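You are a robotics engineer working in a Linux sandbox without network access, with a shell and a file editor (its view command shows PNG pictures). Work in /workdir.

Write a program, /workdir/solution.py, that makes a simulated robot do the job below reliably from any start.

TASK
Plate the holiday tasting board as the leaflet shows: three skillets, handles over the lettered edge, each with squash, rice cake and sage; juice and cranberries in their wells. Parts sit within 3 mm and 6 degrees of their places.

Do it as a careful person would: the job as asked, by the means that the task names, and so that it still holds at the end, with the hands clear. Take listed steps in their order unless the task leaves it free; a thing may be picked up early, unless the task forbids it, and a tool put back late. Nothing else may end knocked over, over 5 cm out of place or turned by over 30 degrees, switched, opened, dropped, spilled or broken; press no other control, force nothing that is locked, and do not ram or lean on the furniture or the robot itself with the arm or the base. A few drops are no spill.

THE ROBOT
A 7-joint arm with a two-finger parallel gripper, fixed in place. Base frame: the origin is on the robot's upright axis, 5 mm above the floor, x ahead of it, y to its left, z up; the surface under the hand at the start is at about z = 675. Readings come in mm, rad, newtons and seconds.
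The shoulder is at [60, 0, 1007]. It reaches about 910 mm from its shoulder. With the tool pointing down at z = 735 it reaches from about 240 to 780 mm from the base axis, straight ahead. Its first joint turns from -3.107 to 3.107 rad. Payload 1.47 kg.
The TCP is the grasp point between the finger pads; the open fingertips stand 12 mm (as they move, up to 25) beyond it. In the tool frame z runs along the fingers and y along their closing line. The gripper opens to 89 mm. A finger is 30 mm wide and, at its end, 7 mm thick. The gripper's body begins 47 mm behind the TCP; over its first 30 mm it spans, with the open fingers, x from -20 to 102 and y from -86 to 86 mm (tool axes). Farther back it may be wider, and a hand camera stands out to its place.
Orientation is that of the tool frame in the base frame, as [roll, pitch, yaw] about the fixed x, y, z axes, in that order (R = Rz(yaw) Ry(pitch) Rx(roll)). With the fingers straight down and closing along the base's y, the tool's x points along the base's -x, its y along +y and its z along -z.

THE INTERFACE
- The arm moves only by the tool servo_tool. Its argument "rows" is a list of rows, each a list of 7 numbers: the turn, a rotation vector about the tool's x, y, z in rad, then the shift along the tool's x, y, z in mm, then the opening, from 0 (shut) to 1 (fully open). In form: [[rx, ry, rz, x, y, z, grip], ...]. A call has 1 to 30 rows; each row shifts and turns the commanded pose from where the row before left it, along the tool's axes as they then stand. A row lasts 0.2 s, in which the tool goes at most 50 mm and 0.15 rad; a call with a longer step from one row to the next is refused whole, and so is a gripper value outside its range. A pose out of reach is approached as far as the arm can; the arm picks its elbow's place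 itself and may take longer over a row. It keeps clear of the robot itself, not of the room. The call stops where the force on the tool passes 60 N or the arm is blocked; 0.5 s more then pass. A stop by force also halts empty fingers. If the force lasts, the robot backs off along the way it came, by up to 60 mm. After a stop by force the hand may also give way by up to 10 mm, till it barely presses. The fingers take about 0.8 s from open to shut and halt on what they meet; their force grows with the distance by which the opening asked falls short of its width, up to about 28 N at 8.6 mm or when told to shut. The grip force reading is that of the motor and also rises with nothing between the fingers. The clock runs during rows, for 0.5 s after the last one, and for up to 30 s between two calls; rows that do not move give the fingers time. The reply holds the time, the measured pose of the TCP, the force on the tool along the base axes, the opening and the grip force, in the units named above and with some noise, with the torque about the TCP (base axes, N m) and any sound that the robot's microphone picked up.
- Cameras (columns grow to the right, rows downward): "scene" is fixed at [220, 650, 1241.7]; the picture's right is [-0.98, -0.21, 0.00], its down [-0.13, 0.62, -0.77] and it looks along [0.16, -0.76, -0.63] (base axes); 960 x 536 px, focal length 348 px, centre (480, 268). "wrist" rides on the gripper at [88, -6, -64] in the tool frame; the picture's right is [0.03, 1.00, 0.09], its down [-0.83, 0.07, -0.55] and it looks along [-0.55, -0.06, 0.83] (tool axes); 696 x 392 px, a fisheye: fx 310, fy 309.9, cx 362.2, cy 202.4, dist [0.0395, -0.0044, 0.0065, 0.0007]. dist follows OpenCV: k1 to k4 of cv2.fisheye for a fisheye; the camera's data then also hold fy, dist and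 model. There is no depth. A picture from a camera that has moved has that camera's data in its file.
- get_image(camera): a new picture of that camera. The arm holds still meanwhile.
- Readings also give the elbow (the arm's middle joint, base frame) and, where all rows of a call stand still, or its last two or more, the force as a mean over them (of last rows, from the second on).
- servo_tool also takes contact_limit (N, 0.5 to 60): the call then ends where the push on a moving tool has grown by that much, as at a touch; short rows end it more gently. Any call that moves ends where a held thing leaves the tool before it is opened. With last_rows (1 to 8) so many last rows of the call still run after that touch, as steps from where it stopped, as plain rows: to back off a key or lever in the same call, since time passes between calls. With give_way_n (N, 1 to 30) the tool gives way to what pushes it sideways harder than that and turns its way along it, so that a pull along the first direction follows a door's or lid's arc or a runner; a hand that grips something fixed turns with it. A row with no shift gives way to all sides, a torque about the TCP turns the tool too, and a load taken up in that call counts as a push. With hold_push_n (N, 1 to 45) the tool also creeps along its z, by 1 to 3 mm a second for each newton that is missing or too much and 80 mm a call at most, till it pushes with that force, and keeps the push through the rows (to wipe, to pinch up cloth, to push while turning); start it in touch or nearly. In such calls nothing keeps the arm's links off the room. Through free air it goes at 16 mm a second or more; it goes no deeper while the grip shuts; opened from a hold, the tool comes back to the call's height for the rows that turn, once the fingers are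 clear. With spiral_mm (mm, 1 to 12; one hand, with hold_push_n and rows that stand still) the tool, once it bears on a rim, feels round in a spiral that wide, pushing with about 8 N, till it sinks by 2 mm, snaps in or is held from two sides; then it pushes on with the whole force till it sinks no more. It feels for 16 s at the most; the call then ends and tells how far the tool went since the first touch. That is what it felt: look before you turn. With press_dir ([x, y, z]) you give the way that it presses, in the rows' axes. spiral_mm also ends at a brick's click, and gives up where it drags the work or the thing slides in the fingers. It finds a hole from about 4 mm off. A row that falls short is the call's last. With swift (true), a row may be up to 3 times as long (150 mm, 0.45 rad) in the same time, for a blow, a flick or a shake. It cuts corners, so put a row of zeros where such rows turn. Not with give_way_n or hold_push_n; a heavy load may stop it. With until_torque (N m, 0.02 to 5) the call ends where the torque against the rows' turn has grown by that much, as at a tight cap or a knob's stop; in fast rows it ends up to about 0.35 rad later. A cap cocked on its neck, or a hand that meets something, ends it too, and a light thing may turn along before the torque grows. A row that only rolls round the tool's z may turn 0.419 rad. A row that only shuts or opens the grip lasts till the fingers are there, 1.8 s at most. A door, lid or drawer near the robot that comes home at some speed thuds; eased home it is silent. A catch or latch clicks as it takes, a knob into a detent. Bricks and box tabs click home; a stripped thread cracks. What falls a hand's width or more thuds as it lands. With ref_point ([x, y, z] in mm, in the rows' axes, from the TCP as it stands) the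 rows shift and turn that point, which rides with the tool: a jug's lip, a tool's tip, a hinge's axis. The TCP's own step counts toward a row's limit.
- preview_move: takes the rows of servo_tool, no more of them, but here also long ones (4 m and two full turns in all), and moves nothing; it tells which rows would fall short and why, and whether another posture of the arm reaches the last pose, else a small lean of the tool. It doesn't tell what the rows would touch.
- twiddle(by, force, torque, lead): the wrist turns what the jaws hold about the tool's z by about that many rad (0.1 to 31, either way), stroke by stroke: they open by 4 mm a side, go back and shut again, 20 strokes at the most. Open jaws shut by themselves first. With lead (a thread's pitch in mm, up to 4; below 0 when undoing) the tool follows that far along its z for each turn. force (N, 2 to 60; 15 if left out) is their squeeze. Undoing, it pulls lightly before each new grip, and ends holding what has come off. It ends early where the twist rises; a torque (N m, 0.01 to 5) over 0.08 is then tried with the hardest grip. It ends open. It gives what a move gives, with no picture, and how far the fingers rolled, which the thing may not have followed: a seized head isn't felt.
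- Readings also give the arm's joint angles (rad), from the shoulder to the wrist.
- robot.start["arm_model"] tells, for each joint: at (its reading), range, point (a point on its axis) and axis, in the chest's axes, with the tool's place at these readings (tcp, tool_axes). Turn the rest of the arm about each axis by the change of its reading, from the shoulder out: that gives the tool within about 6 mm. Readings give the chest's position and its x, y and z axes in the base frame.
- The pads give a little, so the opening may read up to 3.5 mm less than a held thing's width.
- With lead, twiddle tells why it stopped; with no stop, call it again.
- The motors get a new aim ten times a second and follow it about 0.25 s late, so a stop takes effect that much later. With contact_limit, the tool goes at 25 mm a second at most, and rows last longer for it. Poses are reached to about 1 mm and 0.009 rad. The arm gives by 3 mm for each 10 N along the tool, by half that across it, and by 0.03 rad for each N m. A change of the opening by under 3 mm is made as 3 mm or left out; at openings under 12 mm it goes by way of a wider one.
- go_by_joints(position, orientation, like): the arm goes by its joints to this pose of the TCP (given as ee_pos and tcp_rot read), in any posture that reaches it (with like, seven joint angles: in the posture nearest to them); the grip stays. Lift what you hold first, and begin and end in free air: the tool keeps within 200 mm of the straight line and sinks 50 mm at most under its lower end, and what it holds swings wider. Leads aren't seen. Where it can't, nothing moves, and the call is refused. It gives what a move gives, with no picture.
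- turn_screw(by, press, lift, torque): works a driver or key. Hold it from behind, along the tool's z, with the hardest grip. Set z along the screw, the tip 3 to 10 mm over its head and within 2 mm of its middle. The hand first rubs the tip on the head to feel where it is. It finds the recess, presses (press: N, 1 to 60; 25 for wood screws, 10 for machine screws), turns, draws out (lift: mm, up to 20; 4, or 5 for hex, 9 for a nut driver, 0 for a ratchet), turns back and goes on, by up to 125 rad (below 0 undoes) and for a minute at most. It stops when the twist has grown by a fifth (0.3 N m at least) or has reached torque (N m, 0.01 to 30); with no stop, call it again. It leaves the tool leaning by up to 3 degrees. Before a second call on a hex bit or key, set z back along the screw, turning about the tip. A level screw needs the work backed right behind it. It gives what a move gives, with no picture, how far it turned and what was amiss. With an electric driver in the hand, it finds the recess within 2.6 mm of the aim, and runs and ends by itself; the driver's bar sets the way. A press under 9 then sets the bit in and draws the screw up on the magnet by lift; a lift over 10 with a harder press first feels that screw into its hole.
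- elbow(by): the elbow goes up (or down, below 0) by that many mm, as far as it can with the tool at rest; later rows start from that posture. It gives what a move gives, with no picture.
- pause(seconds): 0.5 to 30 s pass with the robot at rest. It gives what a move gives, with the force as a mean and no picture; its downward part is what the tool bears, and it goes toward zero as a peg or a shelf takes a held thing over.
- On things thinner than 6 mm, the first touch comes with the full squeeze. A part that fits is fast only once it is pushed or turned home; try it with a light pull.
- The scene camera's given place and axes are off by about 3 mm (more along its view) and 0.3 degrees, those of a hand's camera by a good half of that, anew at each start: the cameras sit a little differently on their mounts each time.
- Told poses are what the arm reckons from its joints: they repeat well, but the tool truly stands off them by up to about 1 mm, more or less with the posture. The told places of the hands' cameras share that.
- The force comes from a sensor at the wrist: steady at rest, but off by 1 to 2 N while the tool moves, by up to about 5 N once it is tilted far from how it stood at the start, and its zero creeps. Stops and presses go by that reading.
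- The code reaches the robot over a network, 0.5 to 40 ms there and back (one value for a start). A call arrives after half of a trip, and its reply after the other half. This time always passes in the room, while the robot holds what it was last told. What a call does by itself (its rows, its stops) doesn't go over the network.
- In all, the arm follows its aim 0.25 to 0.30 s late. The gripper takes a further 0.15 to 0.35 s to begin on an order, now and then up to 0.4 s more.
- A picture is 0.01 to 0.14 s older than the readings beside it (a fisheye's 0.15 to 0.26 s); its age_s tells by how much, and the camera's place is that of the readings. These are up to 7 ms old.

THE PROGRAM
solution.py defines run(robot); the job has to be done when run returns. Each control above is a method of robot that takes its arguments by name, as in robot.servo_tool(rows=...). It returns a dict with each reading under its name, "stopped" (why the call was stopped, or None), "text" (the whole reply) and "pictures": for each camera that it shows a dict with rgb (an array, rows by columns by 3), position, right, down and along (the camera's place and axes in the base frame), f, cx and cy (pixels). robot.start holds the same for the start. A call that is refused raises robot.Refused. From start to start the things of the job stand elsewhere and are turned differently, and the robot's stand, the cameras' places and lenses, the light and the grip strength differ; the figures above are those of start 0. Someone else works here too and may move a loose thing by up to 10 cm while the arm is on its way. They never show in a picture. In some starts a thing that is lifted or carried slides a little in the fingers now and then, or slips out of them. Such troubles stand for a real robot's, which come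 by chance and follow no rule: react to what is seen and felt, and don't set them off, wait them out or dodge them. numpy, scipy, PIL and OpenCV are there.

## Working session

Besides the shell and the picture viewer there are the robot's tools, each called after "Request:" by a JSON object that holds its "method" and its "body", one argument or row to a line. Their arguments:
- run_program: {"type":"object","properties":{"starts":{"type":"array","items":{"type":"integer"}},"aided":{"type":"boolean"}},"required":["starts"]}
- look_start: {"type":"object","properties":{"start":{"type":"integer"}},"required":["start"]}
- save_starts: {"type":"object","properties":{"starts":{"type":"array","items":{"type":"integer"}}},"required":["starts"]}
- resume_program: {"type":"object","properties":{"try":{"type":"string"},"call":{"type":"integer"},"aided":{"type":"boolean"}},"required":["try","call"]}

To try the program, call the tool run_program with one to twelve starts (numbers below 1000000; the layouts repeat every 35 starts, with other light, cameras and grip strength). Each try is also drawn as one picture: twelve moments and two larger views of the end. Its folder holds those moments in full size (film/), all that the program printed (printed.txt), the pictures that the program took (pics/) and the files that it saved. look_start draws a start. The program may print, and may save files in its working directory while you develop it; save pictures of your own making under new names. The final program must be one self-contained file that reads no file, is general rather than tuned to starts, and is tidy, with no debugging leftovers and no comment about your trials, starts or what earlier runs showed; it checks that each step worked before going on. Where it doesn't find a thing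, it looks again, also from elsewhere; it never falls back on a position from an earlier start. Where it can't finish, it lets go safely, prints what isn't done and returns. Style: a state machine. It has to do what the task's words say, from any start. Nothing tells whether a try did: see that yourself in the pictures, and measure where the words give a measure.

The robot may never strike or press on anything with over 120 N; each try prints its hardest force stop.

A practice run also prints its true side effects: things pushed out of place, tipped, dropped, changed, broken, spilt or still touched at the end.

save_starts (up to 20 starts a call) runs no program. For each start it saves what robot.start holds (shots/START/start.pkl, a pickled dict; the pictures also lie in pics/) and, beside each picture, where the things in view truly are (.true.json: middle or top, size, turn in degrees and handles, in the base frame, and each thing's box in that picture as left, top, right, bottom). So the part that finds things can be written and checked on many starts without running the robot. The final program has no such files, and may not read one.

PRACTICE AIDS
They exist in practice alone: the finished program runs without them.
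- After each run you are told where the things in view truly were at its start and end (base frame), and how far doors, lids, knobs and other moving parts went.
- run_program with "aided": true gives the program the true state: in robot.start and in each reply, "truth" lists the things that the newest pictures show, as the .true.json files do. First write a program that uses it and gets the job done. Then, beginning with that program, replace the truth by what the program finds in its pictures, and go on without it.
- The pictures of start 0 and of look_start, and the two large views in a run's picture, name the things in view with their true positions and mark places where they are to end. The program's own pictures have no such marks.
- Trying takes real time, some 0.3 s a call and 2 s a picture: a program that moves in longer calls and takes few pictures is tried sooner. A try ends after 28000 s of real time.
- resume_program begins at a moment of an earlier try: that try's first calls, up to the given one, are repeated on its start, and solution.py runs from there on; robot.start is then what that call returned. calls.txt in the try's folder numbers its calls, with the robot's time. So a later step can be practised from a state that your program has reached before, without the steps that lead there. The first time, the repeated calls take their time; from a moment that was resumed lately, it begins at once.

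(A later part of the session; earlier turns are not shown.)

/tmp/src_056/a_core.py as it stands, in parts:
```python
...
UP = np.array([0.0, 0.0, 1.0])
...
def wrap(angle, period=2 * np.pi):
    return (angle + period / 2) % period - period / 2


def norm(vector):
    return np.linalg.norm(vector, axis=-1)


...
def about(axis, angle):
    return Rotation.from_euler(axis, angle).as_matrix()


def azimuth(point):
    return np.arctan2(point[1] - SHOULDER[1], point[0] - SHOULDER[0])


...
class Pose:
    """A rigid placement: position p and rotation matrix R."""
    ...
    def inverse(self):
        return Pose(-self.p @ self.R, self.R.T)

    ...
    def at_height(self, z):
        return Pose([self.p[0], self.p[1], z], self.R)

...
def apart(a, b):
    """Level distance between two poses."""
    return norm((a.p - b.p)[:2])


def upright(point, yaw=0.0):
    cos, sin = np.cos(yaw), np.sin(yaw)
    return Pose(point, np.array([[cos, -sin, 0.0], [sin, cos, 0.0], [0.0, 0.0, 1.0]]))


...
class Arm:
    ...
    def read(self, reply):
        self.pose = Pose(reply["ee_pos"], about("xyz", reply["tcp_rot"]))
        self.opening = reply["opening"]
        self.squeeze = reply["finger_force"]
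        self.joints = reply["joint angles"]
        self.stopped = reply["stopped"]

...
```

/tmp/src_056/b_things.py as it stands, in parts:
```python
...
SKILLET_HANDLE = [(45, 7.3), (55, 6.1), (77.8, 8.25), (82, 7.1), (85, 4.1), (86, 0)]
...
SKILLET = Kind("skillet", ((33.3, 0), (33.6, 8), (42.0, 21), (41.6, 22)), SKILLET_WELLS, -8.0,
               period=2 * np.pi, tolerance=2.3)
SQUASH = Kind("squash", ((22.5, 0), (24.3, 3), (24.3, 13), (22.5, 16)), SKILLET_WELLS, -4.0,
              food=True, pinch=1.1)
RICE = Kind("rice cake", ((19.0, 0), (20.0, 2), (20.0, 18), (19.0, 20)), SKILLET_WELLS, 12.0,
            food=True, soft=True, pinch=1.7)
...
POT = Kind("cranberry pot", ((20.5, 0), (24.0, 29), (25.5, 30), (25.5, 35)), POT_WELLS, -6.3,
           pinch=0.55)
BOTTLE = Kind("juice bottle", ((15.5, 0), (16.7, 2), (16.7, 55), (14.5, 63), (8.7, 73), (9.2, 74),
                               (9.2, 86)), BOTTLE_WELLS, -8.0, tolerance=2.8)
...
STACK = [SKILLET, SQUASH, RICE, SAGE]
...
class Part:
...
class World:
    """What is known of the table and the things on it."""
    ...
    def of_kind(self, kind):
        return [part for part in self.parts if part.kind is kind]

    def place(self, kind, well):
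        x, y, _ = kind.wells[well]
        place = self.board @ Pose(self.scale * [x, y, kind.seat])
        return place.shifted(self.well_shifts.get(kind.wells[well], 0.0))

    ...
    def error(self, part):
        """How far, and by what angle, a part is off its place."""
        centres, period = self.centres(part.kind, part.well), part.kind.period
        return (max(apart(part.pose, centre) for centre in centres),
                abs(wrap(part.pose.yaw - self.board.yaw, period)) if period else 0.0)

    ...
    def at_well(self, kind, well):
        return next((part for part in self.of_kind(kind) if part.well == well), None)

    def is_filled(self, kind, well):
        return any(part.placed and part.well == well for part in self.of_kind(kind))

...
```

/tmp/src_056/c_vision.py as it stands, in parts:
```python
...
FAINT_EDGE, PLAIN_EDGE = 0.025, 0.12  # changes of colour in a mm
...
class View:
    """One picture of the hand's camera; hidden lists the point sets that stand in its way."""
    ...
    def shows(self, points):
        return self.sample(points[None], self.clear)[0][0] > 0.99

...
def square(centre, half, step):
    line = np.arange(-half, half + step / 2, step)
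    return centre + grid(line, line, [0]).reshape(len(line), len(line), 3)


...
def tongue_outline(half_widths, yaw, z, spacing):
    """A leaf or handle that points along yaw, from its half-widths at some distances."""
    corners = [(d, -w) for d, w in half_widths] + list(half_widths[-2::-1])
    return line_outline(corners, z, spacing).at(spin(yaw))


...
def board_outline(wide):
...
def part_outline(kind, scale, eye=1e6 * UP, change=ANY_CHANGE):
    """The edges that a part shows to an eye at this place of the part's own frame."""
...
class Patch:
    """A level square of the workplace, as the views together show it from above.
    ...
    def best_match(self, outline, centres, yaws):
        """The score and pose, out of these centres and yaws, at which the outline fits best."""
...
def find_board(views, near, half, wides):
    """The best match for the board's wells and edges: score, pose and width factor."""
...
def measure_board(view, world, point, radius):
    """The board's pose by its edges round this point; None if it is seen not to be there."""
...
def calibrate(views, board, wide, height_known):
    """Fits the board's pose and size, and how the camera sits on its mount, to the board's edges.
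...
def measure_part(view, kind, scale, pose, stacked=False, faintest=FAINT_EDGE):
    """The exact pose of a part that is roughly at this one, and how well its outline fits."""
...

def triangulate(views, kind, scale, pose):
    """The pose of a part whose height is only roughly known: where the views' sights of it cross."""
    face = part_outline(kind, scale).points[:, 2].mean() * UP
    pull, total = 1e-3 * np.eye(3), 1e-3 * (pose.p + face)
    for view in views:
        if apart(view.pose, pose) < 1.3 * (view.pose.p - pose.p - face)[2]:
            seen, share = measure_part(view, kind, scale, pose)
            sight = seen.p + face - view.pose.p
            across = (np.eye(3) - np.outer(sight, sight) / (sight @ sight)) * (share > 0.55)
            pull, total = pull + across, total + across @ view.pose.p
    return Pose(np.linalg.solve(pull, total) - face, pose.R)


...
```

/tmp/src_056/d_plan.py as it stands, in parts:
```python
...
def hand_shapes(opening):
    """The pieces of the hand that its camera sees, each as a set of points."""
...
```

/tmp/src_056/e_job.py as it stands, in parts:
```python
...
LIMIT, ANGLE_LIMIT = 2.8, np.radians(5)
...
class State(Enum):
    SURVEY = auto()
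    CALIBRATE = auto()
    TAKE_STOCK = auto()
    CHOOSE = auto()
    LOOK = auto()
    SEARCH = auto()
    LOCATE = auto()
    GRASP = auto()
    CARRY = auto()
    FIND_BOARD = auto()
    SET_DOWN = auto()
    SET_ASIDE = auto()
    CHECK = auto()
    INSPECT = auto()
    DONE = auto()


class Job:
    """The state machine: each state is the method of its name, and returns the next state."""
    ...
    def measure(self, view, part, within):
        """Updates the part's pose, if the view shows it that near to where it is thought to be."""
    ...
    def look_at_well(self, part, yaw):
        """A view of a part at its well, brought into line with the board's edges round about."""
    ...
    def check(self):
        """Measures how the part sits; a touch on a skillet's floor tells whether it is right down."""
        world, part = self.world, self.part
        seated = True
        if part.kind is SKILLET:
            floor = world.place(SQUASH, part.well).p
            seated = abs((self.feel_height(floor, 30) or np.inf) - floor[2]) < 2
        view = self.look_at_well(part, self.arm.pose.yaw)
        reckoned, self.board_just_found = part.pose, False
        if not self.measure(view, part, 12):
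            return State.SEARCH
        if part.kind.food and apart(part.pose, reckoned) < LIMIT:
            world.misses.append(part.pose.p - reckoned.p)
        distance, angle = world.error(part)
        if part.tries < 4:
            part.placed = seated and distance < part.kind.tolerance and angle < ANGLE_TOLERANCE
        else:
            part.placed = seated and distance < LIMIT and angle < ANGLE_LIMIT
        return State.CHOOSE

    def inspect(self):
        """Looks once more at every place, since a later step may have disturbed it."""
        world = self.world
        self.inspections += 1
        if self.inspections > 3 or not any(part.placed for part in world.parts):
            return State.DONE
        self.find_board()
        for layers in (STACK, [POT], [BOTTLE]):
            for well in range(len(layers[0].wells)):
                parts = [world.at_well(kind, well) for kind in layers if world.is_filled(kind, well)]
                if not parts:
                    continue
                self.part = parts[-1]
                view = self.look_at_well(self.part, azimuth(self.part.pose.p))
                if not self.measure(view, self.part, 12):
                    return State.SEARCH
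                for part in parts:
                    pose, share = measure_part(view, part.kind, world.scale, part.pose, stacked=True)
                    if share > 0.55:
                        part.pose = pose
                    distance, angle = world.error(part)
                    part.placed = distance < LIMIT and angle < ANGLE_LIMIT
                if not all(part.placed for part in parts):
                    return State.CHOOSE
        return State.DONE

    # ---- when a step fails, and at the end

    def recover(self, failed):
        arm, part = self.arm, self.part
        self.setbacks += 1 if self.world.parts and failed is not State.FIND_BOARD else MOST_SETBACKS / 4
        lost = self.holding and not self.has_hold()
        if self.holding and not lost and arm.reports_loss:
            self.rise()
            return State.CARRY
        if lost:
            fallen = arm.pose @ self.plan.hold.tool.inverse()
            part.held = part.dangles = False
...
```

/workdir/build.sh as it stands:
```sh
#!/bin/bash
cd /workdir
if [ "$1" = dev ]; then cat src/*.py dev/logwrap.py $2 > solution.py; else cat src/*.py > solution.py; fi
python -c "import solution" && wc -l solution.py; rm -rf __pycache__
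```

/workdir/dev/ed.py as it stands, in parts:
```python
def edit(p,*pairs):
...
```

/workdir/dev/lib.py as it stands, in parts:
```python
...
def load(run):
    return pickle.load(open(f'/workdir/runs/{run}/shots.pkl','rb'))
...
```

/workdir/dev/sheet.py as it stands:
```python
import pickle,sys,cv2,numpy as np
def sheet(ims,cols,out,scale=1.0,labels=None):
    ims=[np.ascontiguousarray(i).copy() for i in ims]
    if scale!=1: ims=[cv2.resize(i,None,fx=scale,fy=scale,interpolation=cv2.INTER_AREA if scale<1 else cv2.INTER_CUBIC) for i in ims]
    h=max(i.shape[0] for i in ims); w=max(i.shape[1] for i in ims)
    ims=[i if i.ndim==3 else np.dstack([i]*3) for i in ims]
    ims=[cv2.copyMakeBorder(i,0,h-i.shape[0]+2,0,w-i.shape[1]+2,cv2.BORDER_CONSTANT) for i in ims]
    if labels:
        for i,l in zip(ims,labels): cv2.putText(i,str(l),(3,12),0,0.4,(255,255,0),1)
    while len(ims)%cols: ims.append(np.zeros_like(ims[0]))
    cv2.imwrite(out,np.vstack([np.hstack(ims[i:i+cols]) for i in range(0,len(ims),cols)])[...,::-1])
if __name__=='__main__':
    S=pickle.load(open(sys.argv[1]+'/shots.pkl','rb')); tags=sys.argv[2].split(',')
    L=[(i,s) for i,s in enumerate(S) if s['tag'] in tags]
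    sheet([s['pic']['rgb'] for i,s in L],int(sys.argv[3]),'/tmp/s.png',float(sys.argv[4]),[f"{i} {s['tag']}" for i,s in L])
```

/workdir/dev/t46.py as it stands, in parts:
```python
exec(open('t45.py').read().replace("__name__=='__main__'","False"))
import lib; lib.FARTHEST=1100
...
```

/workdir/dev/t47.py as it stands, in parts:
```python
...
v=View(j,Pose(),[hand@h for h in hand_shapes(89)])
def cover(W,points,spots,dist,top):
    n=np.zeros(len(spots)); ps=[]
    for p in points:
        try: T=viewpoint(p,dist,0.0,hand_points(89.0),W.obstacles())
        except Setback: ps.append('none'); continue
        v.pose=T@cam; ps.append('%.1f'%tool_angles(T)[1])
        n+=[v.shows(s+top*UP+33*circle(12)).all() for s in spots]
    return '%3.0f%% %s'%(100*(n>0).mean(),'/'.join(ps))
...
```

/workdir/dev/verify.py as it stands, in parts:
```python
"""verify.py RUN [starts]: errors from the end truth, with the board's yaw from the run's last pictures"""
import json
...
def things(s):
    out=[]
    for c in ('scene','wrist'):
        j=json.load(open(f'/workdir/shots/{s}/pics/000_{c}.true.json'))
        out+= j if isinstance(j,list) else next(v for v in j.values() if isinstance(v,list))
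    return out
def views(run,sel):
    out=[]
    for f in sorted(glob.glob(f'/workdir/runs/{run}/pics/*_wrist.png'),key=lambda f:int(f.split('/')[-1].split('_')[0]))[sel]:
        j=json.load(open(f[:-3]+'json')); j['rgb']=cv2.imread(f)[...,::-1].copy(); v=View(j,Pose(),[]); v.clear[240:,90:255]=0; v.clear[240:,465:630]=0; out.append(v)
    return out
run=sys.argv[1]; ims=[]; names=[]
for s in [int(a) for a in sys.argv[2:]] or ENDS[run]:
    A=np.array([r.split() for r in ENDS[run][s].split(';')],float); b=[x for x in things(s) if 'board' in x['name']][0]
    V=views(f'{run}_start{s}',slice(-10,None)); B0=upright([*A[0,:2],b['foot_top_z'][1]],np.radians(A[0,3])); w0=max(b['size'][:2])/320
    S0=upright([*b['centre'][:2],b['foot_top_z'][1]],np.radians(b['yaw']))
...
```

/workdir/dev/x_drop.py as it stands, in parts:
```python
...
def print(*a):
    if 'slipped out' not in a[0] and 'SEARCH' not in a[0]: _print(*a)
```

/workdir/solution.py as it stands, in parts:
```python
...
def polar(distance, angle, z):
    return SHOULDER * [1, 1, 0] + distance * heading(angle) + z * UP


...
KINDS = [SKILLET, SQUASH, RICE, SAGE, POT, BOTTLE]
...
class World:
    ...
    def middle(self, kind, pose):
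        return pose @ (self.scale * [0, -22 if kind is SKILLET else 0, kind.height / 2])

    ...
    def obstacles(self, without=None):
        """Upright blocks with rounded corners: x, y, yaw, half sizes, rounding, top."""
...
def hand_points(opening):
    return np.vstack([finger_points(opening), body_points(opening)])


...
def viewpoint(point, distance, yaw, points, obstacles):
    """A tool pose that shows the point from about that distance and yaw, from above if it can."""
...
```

```bash
cd /workdir/dev && python3 - <<'E'
s=open('ends.py').read().rstrip().rstrip('}')
s+=''''056':{
300:"469 -54 705 -152;531 32 719 -152;544 -73 751 109;541 13 720 36;540 14 738 160;540 14 757 28;447 -13 719 -152;594 -45 751 173;457 -31 720 121;457 -31 738 29;457 -30 757 28;363 -58 719 -152;493 -101 751 120;372 -76 720 15;373 -75 738 136;372 -75 757 28",
301:"481 -103 706 -114;435 -81 720 -114;558 -70 751 -52;498 4 721 -75;498 4 738 -175;498 3 758 -115;478 13 720 -114;533 -126 751 -130;455 -91 721 44;455 -91 738 -71;455 -91 758 -114;392 -176 720 -114;584 -13 751 132;413 -185 721 -167;412 -185 738 67;412 -186 758 -115",
302:"443 -49 760 68;493 -66 772 75;365 -86 800 116;430 -159 773 85;429 -159 789 84;430 -159 806 -112;450 -168 772 68;389 -26 800 -160;470 -61 773 -14;471 -60 789 -123;471 -61 806 -112;532 30 772 69;341 -146 800 -18;511 40 773 -60;512 39 789 -1;512 39 806 -112",
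303:"569 43 747 -177;669 97 760 -177;693 -6 789 168;669 75 761 172;669 74 777 164;669 76 795 3;568 93 760 -178;632 -10 789 -9;569 71 761 162;569 70 777 -24;569 70 795 3;467 89 760 -178;572 -12 789 34;468 67 761 -27;468 66 777 81;469 67 795 3",
304:"426 -76 842 168;552 -45 858 168;548 -166 895 15;322 -19 859 -132;546 -69 880 86;545 -69 902 -12;438 -21 858 167;481 -151 895 -117;546 -69 859 -153;434 -45 880 -3;434 -45 902 -12;327 4 858 168;414 -137 895 -30;433 -44 859 76;321 -20 880 -153;322 -21 902 -13",
305:"498 -67 722 -90;446 39 736 -90;556 -67 769 99;468 39 737 -9;468 39 756 -106;469 38 776 -90;447 -67 736 -90;555 -4 769 -141;470 -67 737 -66;470 -67 756 -153;470 -67 776 -90;448 -173 736 -90;556 60 769 -87;470 -172 737 -71;471 -173 756 -106;471 -173 776 -90",
306:"444 232 817 -38;326 257 832 -38;429 319 868 157;341 276 833 58;341 275 853 172;341 275 875 -37;410 193 832 -41;480 279 868 -126;425 210 833 72;426 209 853 -77;426 210 875 -38;496 123 832 -38;378 359 868 -57;510 144 833 118;511 143 853 -50;511 142 875 -38",
307:"509 -18 701 -95;470 88 715 -96;570 38 747 5;491 85 716 -42;491 85 734 10;491 85 753 -96;460 -12 715 -95;576 98 747 -32;482 -15 716 18;482 -15 734 -106;481 -15 753 -96;450 -113 715 -95;564 -22 747 165;472 -115 716 21;471 -115 734 24;472 -116 753 -95",
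308:"495 -53 763 -81;420 50 778 -80;535 92 815 98;446 54 780 160;446 54 800 72;445 54 822 -81;440 -64 778 -80;546 24 815 -25;465 -59 780 -3;464 -59 800 78;465 -59 822 -80;460 -175 778 -80;557 -44 815 -8;484 -171 780 -108;484 -171 800 -176;484 -172 822 -81",
309:"560 -51 681 -20;541 -98 693 -20;581 4 722 -62;452 -41 694 -33;452 -42 710 -151;452 -41 728 -20;444 -62 693 -20;461 47 722 -112;549 -77 694 -159;550 -77 710 -147;550 -78 728 -20;641 -137 693 -19;521 25 722 -167;648 -114 694 18;649 -115 710 -96;649 -115 728 -21"},
}
'''
open('ends.py','w').write(s)
E
```

```text
(no output)
```

Request:
{"method": "save_starts", "body": {
  "starts": [300,301,302,303,304,305,306,307,308,309]
}}

```text
shots/300: start.pkl, pics/000_scene.true.json, pics/000_wrist.true.json
shots/301: start.pkl, pics/000_scene.true.json, pics/000_wrist.true.json
shots/302: start.pkl, pics/000_scene.true.json, pics/000_wrist.true.json
shots/303: start.pkl, pics/000_scene.true.json, pics/000_wrist.true.json
shots/304: start.pkl, pics/000_scene.true.json, pics/000_wrist.true.json
shots/305: start.pkl, pics/000_scene.true.json, pics/000_wrist.true.json
shots/306: start.pkl, pics/000_scene.true.json, pics/000_wrist.true.json
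shots/307: start.pkl, pics/000_scene.true.json, pics/000_wrist.true.json
shots/308: start.pkl, pics/000_scene.true.json, pics/000_wrist.true.json
shots/309: start.pkl, pics/000_scene.true.json, pics/000_wrist.true.json
```

```bash
cd /workdir/dev && python3 verify.py 056 | sed 's/| skill.*| pot/| pot/'; cat > t48.py <<'E'
import sys
src=open('verify.py').read(); exec(src[:src.index('run=sys.argv[1]')])
def setup(run,s):
    b=[x for x in things(s) if 'board' in x['name']][0]; w0=max(b['size'][:2])/320
    S0=upright([*b['centre'][:2],b['foot_top_z'][1]],np.radians(b['yaw']))
    V=views(f'{run}_start{s}',slice(None)); names=sorted(int(f.split('/')[-1].split('_')[0]) for f in glob.glob(f'/workdir/runs/{run}_start{s}/pics/*_wrist.png'))
    use=[v for v in V[1:16] if v.shows(S0@board_outline(w0).points).mean()>0.5 and norm((v.pose.p-S0.p)[:2])<250]
    W=World(); W.board,W.wide,mount,_=calibrate(use,S0,w0,True); W.tall=[x for x in things(s) if 'bottle' in x['name']][0]['size'][2]/86; W.table=b['foot_top_z'][0]
    for v,n in zip(V,names): v.pose=v.told@mount; v.n=n
    return W,V
if __name__=='__main__':
  W,V=setup(sys.argv[1],int(sys.argv[2])); g=W.place(SKILLET,int(sys.argv[3])); ims=[];lab=[]
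  o=part_outline(SKILLET,W.scale)
  for v in V[18:]:
    if apart(v.pose,g)<130 and v.shows(g@o.points).mean()>0.8:
        patch=Patch([v],g.p+21*W.tall*UP,110,1.0); sc,p=patch.best_match(o,square(g.p,3,1).reshape(-1,3),g.yaw+np.radians(np.arange(-15,15.1,1)))
        if sc<0.5: continue
        q,sh=measure_part(v,SKILLET,W.scale,p.at_height(g.p[2]),True); q0,sh0=measure_part(v,SKILLET,W.scale,g,True)
        print(v.n,'%.1f deg (%.2f)'%(np.degrees(wrap(q.yaw-g.yaw)),sh),'[from nominal %.1f (%.2f)]'%(np.degrees(wrap(q0.yaw-g.yaw)),sh0),end='; ')
E
python3 t48.py 056 302 1
```

```text
300 worst 1.5 mm 0.2 deg | yaw -151.76>-151.78 (-152) | pot 1.7 (0.86)
301 worst 1.3 mm 0.7 deg | yaw -114.27>-114.30 (-114) | pot 1.1 (0.93)
302 worst 1.5 mm 7.4 deg | yaw 67.64>67.61 (68) | pot 1.5 (0.94)
303 worst 2.2 mm 0.6 deg | yaw -177.36>-177.40 (-177) | pot 1.4 (0.93)
304 worst 2.9 mm 0.7 deg | yaw 167.68>167.66 (168) | pot 1.0 (0.99)
305 worst 1.9 mm 0.2 deg | yaw -89.81>-89.83 (-90) | pot 0.2 (0.93)
306 worst 1.9 mm 3.1 deg | yaw -37.84>-37.89 (-38) | pot 1.0 (0.86)
307 worst 1.8 mm 0.6 deg | yaw -95.51>-95.38 (-95) | pot 1.6 (0.91)
308 worst 2.1 mm 0.5 deg | yaw -80.54>-80.50 (-81) | pot 1.4 (0.93)
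309 worst 1.8 mm 1.3 deg | yaw -20.28>-20.32 (-20) | pot 1.2 (0.96)
270 0.4 deg (0.93) [from nominal 0.4 (0.93)]; 301 7.0 deg (0.92) [from nominal -0.5 (0.70)]; 325 7.7 deg (0.97) [from nominal 1.9 (0.84)]; 339 7.6 deg (0.79) [from nominal 1.7 (0.70)]; 347 7.3 deg (1.00) [from nominal -0.2 (0.66)]; 372 6.9 deg (0.91) [from nominal -1.0 (0.63)]; 395 7.7 deg (0.98) [from nominal 2.7 (0.91)]; 409 7.2 deg (0.85) [from nominal 0.4 (0.76)]; 423 7.3 deg (0.96) [from nominal -1.2 (0.76)]; 445 7.0 deg (0.97) [from nominal -1.1 (0.62)]; 475 8.1 deg (0.81) [from nominal 3.3 (0.65)]; 488 7.7 deg (0.88) [from nominal 2.4 (0.80)]; 503 7.3 deg (0.94) [from nominal -0.7 (0.70)]; 629 7.2 deg (0.93) [from nominal 0.2 (0.64)]; 632 7.3 deg (0.96) [from nominal -0.4 (0.64)]; 635 7.4 deg (0.97) [from nominal -0.9 (0.66)]; 639 7.6 deg (0.93) [from nominal 2.1 (0.79)]; 642 7.4 deg (0.91) [from nominal -0.7 (0.69)]; 645 7.0 deg (0.91) [from nominal -2.3 (0.62)]; 648 7.0 deg (0.90) [from nominal 0.0 (0.69)]; 
```

```bash
cd /workdir/dev && python3 verify.py 056 304; ls ../runs/056_start302/pics/*.png | sed 's/.*\///;s/_wrist.png//' | awk '$1>=265 && $1<=330' | tr '\n' ' '; sed -n 270,302p ../runs/056_start302/calls.txt | awk '{printf "%s:%s:%s ",$1,$2,substr($4,1,4)}'; python3 - <<'E'
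import cv2,glob
from sheet import sheet
ns=[n for n in sorted(int(f.split('/')[-1].split('_')[0]) for f in glob.glob('/workdir/runs/056_start302/pics/*_wrist.png')) if 270<=n<=301]
ns=ns[:1]+ns[-8:]
sheet([cv2.imread(f'/workdir/runs/056_start302/pics/{n}_wrist.png')[...,::-1] for n in ns],3,'/tmp/s.png',0.66,ns)
E
```

```text
304 worst 2.9 mm 0.7 deg | yaw 167.68>167.66 (168) | skill 2.9 0.3 1.6 | juice 1.9 1.7 1.5 | squas 2.0 1.2 2.1 | rice  2.0 1.8 0.7 | sage 1.1 1.8 1.7 | pot 1.0 (0.99)
270 273 278 284 301 305 309 317 325 328 270:379.1:serv 271:379.1:get_ 272:381.2:serv 273:382.4:serv 274:383.4:paus 275:384.4:paus 276:386.0:serv 277:391.7:serv 278:391.7:get_ 279:393.1:serv 280:396.8:serv 281:398.1:serv 282:399.2:serv 283:399.3:prev 284:401.2:serv 285:402.6:serv 286:402.6:get_ 287:402.9:prev 288:406.8:serv 289:406.8:get_ 290:408.6:serv 291:408.6:prev 292:410.5:serv 293:410.5:get_ 294:412.7:serv 295:413.9:serv 296:414.9:paus 297:416.4:serv 298:421.0:serv 299:421.0:get_ 300:422.4:serv 301:425.9:serv 302:427.2:serv 
```

View /tmp/s.png

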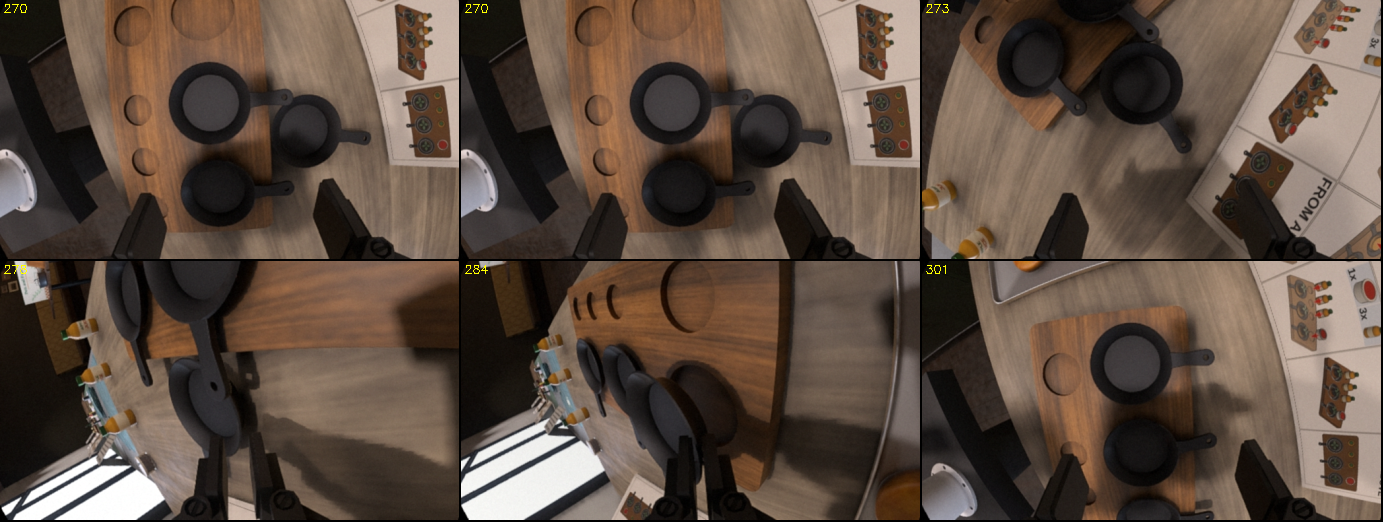

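```bash
cd /workdir/dev && python3 - <<'E'
from ed import edit
edit('src/c_vision.py',
('''def triangulate(views''','''def handle_as_seen(view, scale, pose):
    """A skillet's pose, turned on the spot to where its handle shows: its rim fits at any turn."""
    outline = part_outline(SKILLET, scale)
    rim = pose.p + outline.points[:, 2].mean() * UP
    _, seen = Patch([view], rim, 120, 1.0).best_match(outline, square(rim, 2, 1).reshape(-1, 3),
                                                      np.radians(np.arange(360)))
    return upright(pose.p, seen.yaw)


def triangulate(views'''))
edit('src/e_job.py',
('''    CHECK = auto()
''','''    CHECK = auto()
    REVIEW = auto()
'''),
(('''            part.placed = seated and distance < LIMIT and angle < ANGLE_LIMIT
''','''    # ---- when a step fails'''),'''            part.placed = seated and distance < LIMIT and angle < ANGLE_LIMIT
        last_skillet = part.kind is SKILLET and all(other.placed for other in world.of_kind(SKILLET))
        return State.REVIEW if last_skillet else State.CHOOSE

    def review(self):
        """Before food goes into the skillets, makes sure that none has disturbed another."""
        return self.look_over(State.CHOOSE)

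    def inspect(self):
        """Looks once more at the whole board, since a later step may have disturbed an earlier one."""
        self.inspections += 1
        if self.inspections > 3 or not any(part.placed for part in self.world.parts):
            return State.DONE
        self.find_board()
        return self.look_over(State.DONE)

    def look_over(self, if_all_is_right):
        """Measures every part that has been placed, and stops at the first fault."""
        world = self.world
        for layers in (STACK, [POT], [BOTTLE]):
            for well in range(len(layers[0].wells)):
                parts = [world.at_well(kind, well) for kind in layers if world.is_filled(kind, well)]
                if not parts:
                    continue
                self.part = parts[-1]
                view = self.look_at_well(self.part, azimuth(self.part.pose.p))
                if not self.measure(view, self.part, 12):
                    return State.SEARCH
                for part in parts:
                    if part.kind is SKILLET:
                        part.pose = handle_as_seen(view, world.scale, part.pose)
                    pose, share = measure_part(view, part.kind, world.scale, part.pose, stacked=True)
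                    if share > 0.55:
                        part.pose = pose
                    distance, angle = world.error(part)
                    part.placed = distance < LIMIT and angle < ANGLE_LIMIT
                if not all(part.placed for part in parts):
                    return State.CHOOSE
        return if_all_is_right

'''))
E
cat > t49.py <<'E'
"""skillet yaw in the final inspection views against the truth"""
from t48 import *
from multiprocessing import Pool
def one(a):
    run,s=a; W,V=setup(run,s); A=np.array([r.split() for r in ENDS[run][s].split(';')],float); out=[]
    st=pickle.load(open(f'/workdir/shots/{s}/start.pkl','rb')); hand=Pose(st['ee_pos'],about('xyz',st['tcp_rot']))
    clear=View(st['pictures']['wrist'],V[0].told.inverse()@V[0].pose,[hand@h for h in hand_shapes(89)]).clear
    for q in A[1::5]:
        P=(upright(q[:3],np.radians(q[3]))@Pose([0,21.8*W.wide,0])).at_height(W.place(SKILLET,0).p[2])
        v=[v for v in V if apart(v.pose,P)<45 and (v.pose.p-P.p)[2]<290][-1]; v.clear=clear
        g=handle_as_seen(v,W.scale,P); m,sh=measure_part(v,SKILLET,W.scale,g,True)
        vis=v.shows(P@(W.scale*tongue_outline(SKILLET_HANDLE,-np.pi/2,20.5,2.).points)).mean()
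        out.append('%6.1f %6.1f (%.2f vis %.2f)'%(np.degrees(wrap(g.yaw-P.yaw)),np.degrees(wrap(m.yaw-P.yaw)),sh,vis))
    return s,out
with Pool(4) as p:
    for s,out in p.map(one,[(r,s) for r in ENDS for s in ENDS[r]]): print(s,*out)
E
OMP_NUM_THREADS=1 python3 t49.py
cat > t50.py <<'E'
from t48 import *
W,V=setup(sys.argv[1],int(sys.argv[2])); B=W.board; W.parts=[Part(k,W.place(k,i),i,True) for k in STACK for i in range(3)]
print(B.p,320*W.wide)
for i in range(3):
  for kind in (SKILLET,SQUASH,RICE):
    g=W.place(kind,i); L=[]
    for v in V:
        if apart(v.pose,g)<0.62*(v.pose.p-g.p)[2]<200:
            p,share=measure_part(v,kind,W.scale,g,True,faintest=PLAIN_EDGE if kind is not RICE else FAINT_EDGE); sb=measure_board(v,W,g.p,140)
            if share>0.8 and sb is not None and sb is not B: L.append((p.p-sb@B.inverse()@g.p)[:2])
    if L: print('   ',i,kind.name,g.p[:2],len(L),'views',np.median(L,0),'-> %.1f'%norm(np.median(L,0)),'sd',np.std(L,0))
E
python3 t50.py 056 304
```

```text
290    0.0    0.3 (0.96 vis 1.00)    0.0    0.2 (0.93 vis 1.00)    0.0    0.1 (0.93 vis 1.00)
291    0.0    0.1 (1.00 vis 1.00)    0.0    0.0 (0.93 vis 1.00)    0.0    0.3 (1.00 vis 1.00)
292    0.0   -0.2 (0.93 vis 1.00)    0.0   -0.2 (0.92 vis 1.00)   -0.0    0.4 (0.94 vis 1.00)
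294    0.0    0.4 (0.88 vis 1.00)    1.0    0.3 (1.00 vis 1.00)    1.0    0.6 (0.87 vis 1.00)
295  174.0  175.3 (0.69 vis 0.00)    1.0    0.1 (0.95 vis 0.79) -120.0 -117.4 (0.60 vis 0.00)
296    0.0   -0.2 (0.97 vis 1.00)    0.0   -0.0 (0.87 vis 1.00)    1.0    0.2 (1.00 vis 1.00)
297    0.0    0.4 (0.99 vis 1.00)    0.0   -0.2 (0.94 vis 1.00)   -1.0   -0.4 (0.96 vis 1.00)
298    0.0    0.2 (1.00 vis 1.00)    0.0    0.0 (0.95 vis 1.00)    0.0    0.2 (0.95 vis 1.00)
299   -0.0    0.4 (1.00 vis 1.00)   -0.0   -0.4 (0.91 vis 1.00)    1.0    0.2 (0.95 vis 1.00)
300    1.0    0.0 (0.91 vis 1.00)    1.0    0.3 (0.78 vis 1.00)    0.0    0.2 (0.88 vis 1.00)
301    0.0   -0.2 (0.95 vis 1.00)   -1.0   -0.6 (0.96 vis 1.00)    0.0   -0.2 (0.94 vis 1.00)
302  -70.0  -70.7 (0.67 vis 0.00)  117.0  116.0 (0.66 vis 0.00)    0.0   -0.5 (0.93 vis 1.00)
303   -0.0   -0.4 (0.93 vis 1.00)   -0.0    0.5 (0.88 vis 1.00)   -0.0   -0.1 (0.85 vis 1.00)
304    0.0   -0.0 (0.93 vis 1.00)    0.0    0.7 (0.97 vis 1.00)    0.0    0.2 (0.91 vis 1.00)
305    0.0    0.5 (0.92 vis 1.00)    0.0    0.3 (0.97 vis 1.00)    0.0    0.4 (0.92 vis 1.00)
306    0.0   -0.1 (0.93 vis 1.00)    0.0   -0.0 (0.96 vis 1.00)    0.0   -0.0 (0.98 vis 1.00)
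307    0.0    0.4 (0.93 vis 1.00)    0.0   -0.3 (1.00 vis 1.00)    0.0   -0.2 (1.00 vis 1.00)
308   -0.0   -0.3 (0.93 vis 1.00)   -0.0    0.6 (0.95 vis 1.00)   -0.0   -0.3 (0.95 vis 1.00)
309    0.0    0.0 (0.92 vis 1.00)   -1.0   -0.5 (0.89 vis 1.00)    0.0    0.1 (0.84 vis 1.00)
[425.89 -75.33 854.  ] 359.5231882398324
    0 skillet [544.56 -69.05] 13 views [1.23 0.3 ] -> 1.3 sd [0.53 0.63]
    0 squash [544.56 -69.05] 4 views [0.87 0.66] -> 1.1 sd [0.38 0.17]
    0 rice cake [544.56 -69.05] 4 views [ 0.68 -0.12] -> 0.7 sd [0.18 0.33]
    1 skillet [432.6 -44.6] 16 views [-0.01 -0.38] -> 0.4 sd [0.56 0.48]
    1 squash [432.6 -44.6] 7 views [-0.07  0.72] -> 0.7 sd [0.69 0.24]
    1 rice cake [432.6 -44.6] 5 views [0.9  0.04] -> 0.9 sd [0.44 0.19]
    2 skillet [320.65 -20.14] 10 views [1.18 0.44] -> 1.3 sd [0.61 0.31]
    2 squash [320.65 -20.14] 5 views [0.4  0.87] -> 1.0 sd [0.63 0.12]
    2 rice cake [320.65 -20.14] 4 views [0.54 0.15] -> 0.6 sd [0.24 0.12]
```

```bash
cd /workdir/dev && python3 - <<'E'
from ed import edit
edit('src/e_job.py',
('''view = self.look_at_well(self.part, azimuth(self.part.pose.p))''','''view = self.look_at_well(parts[0], azimuth(self.part.pose.p))'''))
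E
cat > t51.py <<'E'
src=open('t47.py').read(); exec(src[:src.index('def cover')])
worst=1
for table in (650,750,830):
  for wide in (0.92,1.16):
    W=World(); W.table=table; W.wide=W.tall=wide
    for d in (260,400,550,650):
        for yaw in np.radians(range(0,360,30)):
            P=upright(polar(d,0.0,table+14),yaw); v.pose=viewpoint(W.middle(SKILLET,P),230,0.0,hand_points(89.0),W.obstacles())@cam
            worst=min(worst,v.shows(P@(W.scale*tongue_outline(SKILLET_HANDLE,-np.pi/2,20.5,2.).points)).mean())
print('least share of the handle in view',worst)
E
python3 t51.py; cd ..; cat > dev/x_log.py <<'E'

_over=Job.look_over
def _look_over(self,nxt):
    state=_over(self,nxt)
    print('X look_over ->',state.name,*['%s%d %.1f/%.1f'%(p.kind.name[:2],p.well,self.world.error(p)[0],np.degrees(self.world.error(p)[1])) for p in sorted(self.world.parts,key=lambda p:(KINDS.index(p.kind),p.well or 0)) if p.well is not None])
    return state
Job.look_over=_look_over
E
cat src/*.py dev/x_log.py > solution.py
```

```text
least share of the handle in view 1
```

Request:
{"method": "run_program", "body": {
  "starts": [302,295],
  "aided": true
}}

```text
start 302: the program ran to its end; ended at 982 s after 725 calls; force stops 0; side effects: none; picture: runs/058_start302/film.png
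truly, at the start (base frame, mm): tasting board middle [444.0, -49.0, 760.0], turned 68.0 degrees; mini skillet middle [343.0, -292.0, 760.0], turned 88.0 degrees; small juice bottle middle [392.0, -464.0, 788.0], turned 108.0 degrees; squash slice middle [457.0, 235.0, 761.0], turned 92.0 degrees; rice cake middle [478.0, 303.0, 763.0], turned 91.0 degrees; sage tip middle [475.0, 378.0, 763.0], turned -63.0 degrees; mini skillet middle [505.0, -352.0, 760.0], turned 45.0 degrees; small juice bottle middle [306.0, -414.0, 788.0], turned -168.0 degrees; squash slice middle [523.0, 233.0, 761.0], turned -7.0 degrees; rice cake middle [551.0, 298.0, 763.0], turned -115.0 degrees; sage tip middle [557.0, 359.0, 763.0], turned -55.0 degrees; mini skillet middle [713.0, -348.0, 760.0], turned 72.0 degrees; small juice bottle middle [513.0, -443.0, 788.0], turned -26.0 degrees; squash slice middle [590.0, 185.0, 761.0], turned -53.0 degrees; rice cake middle [634.0, 255.0, 763.0], turned 5.0 degrees; sage tip middle [640.0, 340.0, 763.0], turned -47.0 degrees
truly, at the end (base frame, mm): tasting board middle [444.0, -49.0, 760.0], turned 68.0 degrees; mini skillet middle [492.0, -69.0, 772.0], turned 69.0 degrees; small juice bottle middle [365.0, -87.0, 800.0], turned 115.0 degrees; squash slice middle [429.0, -160.0, 773.0], turned 84.0 degrees; rice cake middle [429.0, -159.0, 789.0], turned 83.0 degrees; sage tip middle [429.0, -160.0, 806.0], turned -112.0 degrees; mini skillet middle [450.0, -168.0, 772.0], turned 68.0 degrees; small juice bottle middle [389.0, -26.0, 800.0], turned -160.0 degrees; squash slice middle [471.0, -61.0, 773.0], turned -16.0 degrees; rice cake middle [470.0, -60.0, 789.0], turned -127.0 degrees; sage tip middle [471.0, -61.0, 806.0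], turned -112.0 degrees; mini skillet middle [641.0, -245.0, 760.0], turned 38.0 degrees; small juice bottle middle [340.0, -146.0, 800.0], turned -31.0 degrees; squash slice middle [590.0, 185.0, 761.0], turned -53.0 degrees; rice cake middle [634.0, 255.0, 763.0], turned 5.0 degrees; sage tip middle [640.0, 340.0, 763.0], turned -47.0 degrees
GRASP: the skillet does not stay level when held by its handle
CARRY: the skillet has slipped out of the fingers
SEARCH: looking for the skillet
CARRY: the skillet has slipped out of the fingers
SEARCH: looking for the skillet
GRASP: the skillet is not under the fingers
CARRY: the skillet did not get there: the arm fell short
CARRY: the skillet has slipped out of the fingers
SEARCH: looking for the skillet
CARRY: the skillet has slipped out of the fingers
SEARCH: looking for the skillet
CARRY: the skillet has slipped out of the fingers
SEARCH: looking for the skillet
CARRY: the skillet has slipped out of the fingers
SEARCH: looking for the skillet
CARRY: the skillet has slipped out of the fingers
SEARCH: looking for the skillet
CARRY: the skillet has slipped out of the fingers
SEARCH: looking for the skillet
GRASP: the juice bottle has slipped out of the fingers
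SEARCH: looking for the juice bottle
X look_over -> DONE sk0 1.7/0.2 sk1 0.9/1.4 sq0 1.7/0.0 sq1 0.7/0.0 ri0 1.5/0.0 ri1 0.8/0.0 sa0 1.3/0.2 sa1 0.8/0.3 cr0 0.6/0.0 ju0 0.3/0.0 ju1 1.1/0.0 ju2 1.1/0.0
Not done: skillet 3, squash 3, rice cake 3, sage 3

start 295: the program ran to its end; ended at 739 s after 587 calls; force stops 0; side effects: none; picture: runs/058_start295/film.png
truly, at the start (base frame, mm): tasting board middle [478.0, 95.0, 684.0], turned 107.0 degrees; mini skillet middle [450.0, -192.0, 684.0], turned -35.0 degrees; small juice bottle middle [686.0, -262.0, 712.0], turned 107.0 degrees; squash slice middle [358.0, 339.0, 685.0], turned -49.0 degrees; rice cake middle [342.0, 423.0, 687.0], turned -113.0 degrees; sage tip middle [354.0, 485.0, 687.0], turned -43.0 degrees; mini skillet middle [549.0, -317.0, 684.0], turned 112.0 degrees; small juice bottle middle [659.0, 40.0, 712.0], turned 46.0 degrees; squash slice middle [447.0, 351.0, 685.0], turned -103.0 degrees; rice cake middle [425.0, 404.0, 687.0], turned 122.0 degrees; sage tip middle [430.0, 494.0, 687.0], turned -35.0 degrees; mini skillet middle [702.0, -84.0, 684.0], turned 25.0 degrees; small juice bottle middle [853.0, -105.0, 712.0], turned 8.0 degrees; squash slice middle [526.0, 368.0, 685.0], turned 115.0 degrees; rice cake middle [512.0, 425.0, 687.0], turned -127.0 degrees; sage tip middle [505.0, 503.0, 687.0], turned -27.0 degrees
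truly, at the end (base frame, mm): tasting board middle [478.0, 95.0, 684.0], turned 107.0 degrees; mini skillet middle [529.0, 111.0, 696.0], turned 107.0 degrees; small juice bottle middle [442.0, 17.0, 724.0], turned 107.0 degrees; squash slice middle [538.0, 3.0, 697.0], turned -48.0 degrees; rice cake middle [537.0, 3.0, 713.0], turned -112.0 degrees; sage tip middle [538.0, 3.0, 730.0], turned -73.0 degrees; mini skillet middle [560.0, 10.0, 696.0], turned 107.0 degrees; small juice bottle middle [423.0, 78.0, 724.0], turned 49.0 degrees; squash slice middle [507.0, 104.0, 697.0], turned -160.0 degrees; rice cake middle [507.0, 104.0, 713.0], turned 124.0 degrees; sage tip middle [507.0, 104.0, 730.0], turned -73.0 degrees; mini skillet middle [498.0, 211.0, 696.0], turned 107.0 degrees; small juice bottle middle [460.0, -44.0, 724.0], turned -35.0 degrees; squash slice middle [476.0, 205.0, 697.0], turned 72.0 degrees; rice cake middle [476.0, 205.0, 713.0], turned -125.0 degrees; sage tip middle [476.0, 205.0, 730.0], turned -73.0 degrees
X look_over -> CHOOSE sk0 1.2/0.2 sk1 0.9/0.0 sk2 0.4/0.0
CARRY: the juice bottle has slipped out of the fingers
SEARCH: looking for the juice bottle
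X look_over -> DONE sk0 1.0/0.2 sk1 0.9/0.0 sk2 0.3/0.0 sq0 0.6/0.0 sq1 0.6/0.0 sq2 0.4/0.0 ri0 1.0/0.0 ri1 0.6/0.0 ri2 0.6/0.0 sa0 1.0/0.3 sa1 1.0/0.9 sa2 0.9/0.7 cr0 0.3/0.0 ju0 1.4/0.0 ju1 0.5/0.0 ju2 0.6/0.0
The board is plated.
```

```bash
cd /workdir && ./build.sh && rm -rf /tmp/src_058 && cp -r src /tmp/src_058; cd dev; python3 - <<'E'
import cv2,glob,json,numpy as np
from sheet import sheet
R='/workdir/runs/058_start302'
ns=sorted(int(f.split('/')[-1].split('_')[0]) for f in glob.glob(R+'/pics/*_wrist.png'))[1:]
calls=[l.split() for l in open(R+'/calls.txt')]
gi=[c for c in calls if c[3].startswith('get_image')]
print(len(ns),len(gi))
for n,c in zip(ns,gi):
    if 50<n<330:
        j=json.load(open(f'{R}/pics/{n:03d}_wrist.json'))
        if j['position'][2]<940: print(n,'call',c[0],c[1],np.round(j['position']).astype(int),end=' | ')
E
```

```text
2039 solution.py
153 153
81 call 67 95.9 [ 305 -291  893] | 87 call 72 102.0 [ 305 -291  885] | 101 call 84 120.6 [ 625 -274  851] | 109 call 90 130.0 [530 -72 874] | 135 call 112 166.4 [ 546 -308  852] | 171 call 145 207.7 [ 530 -296  852] | 207 call 178 247.7 [ 511 -283  852] | 218 call 188 265.9 [ 183 -233  852] | 246 call 213 307.8 [ 535 -317  851] | 252 call 219 318.4 [591  -3 874] | 281 call 245 362.0 [ 553 -376  852] | 316 call 278 400.9 [ 538 -358  852] | 
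```

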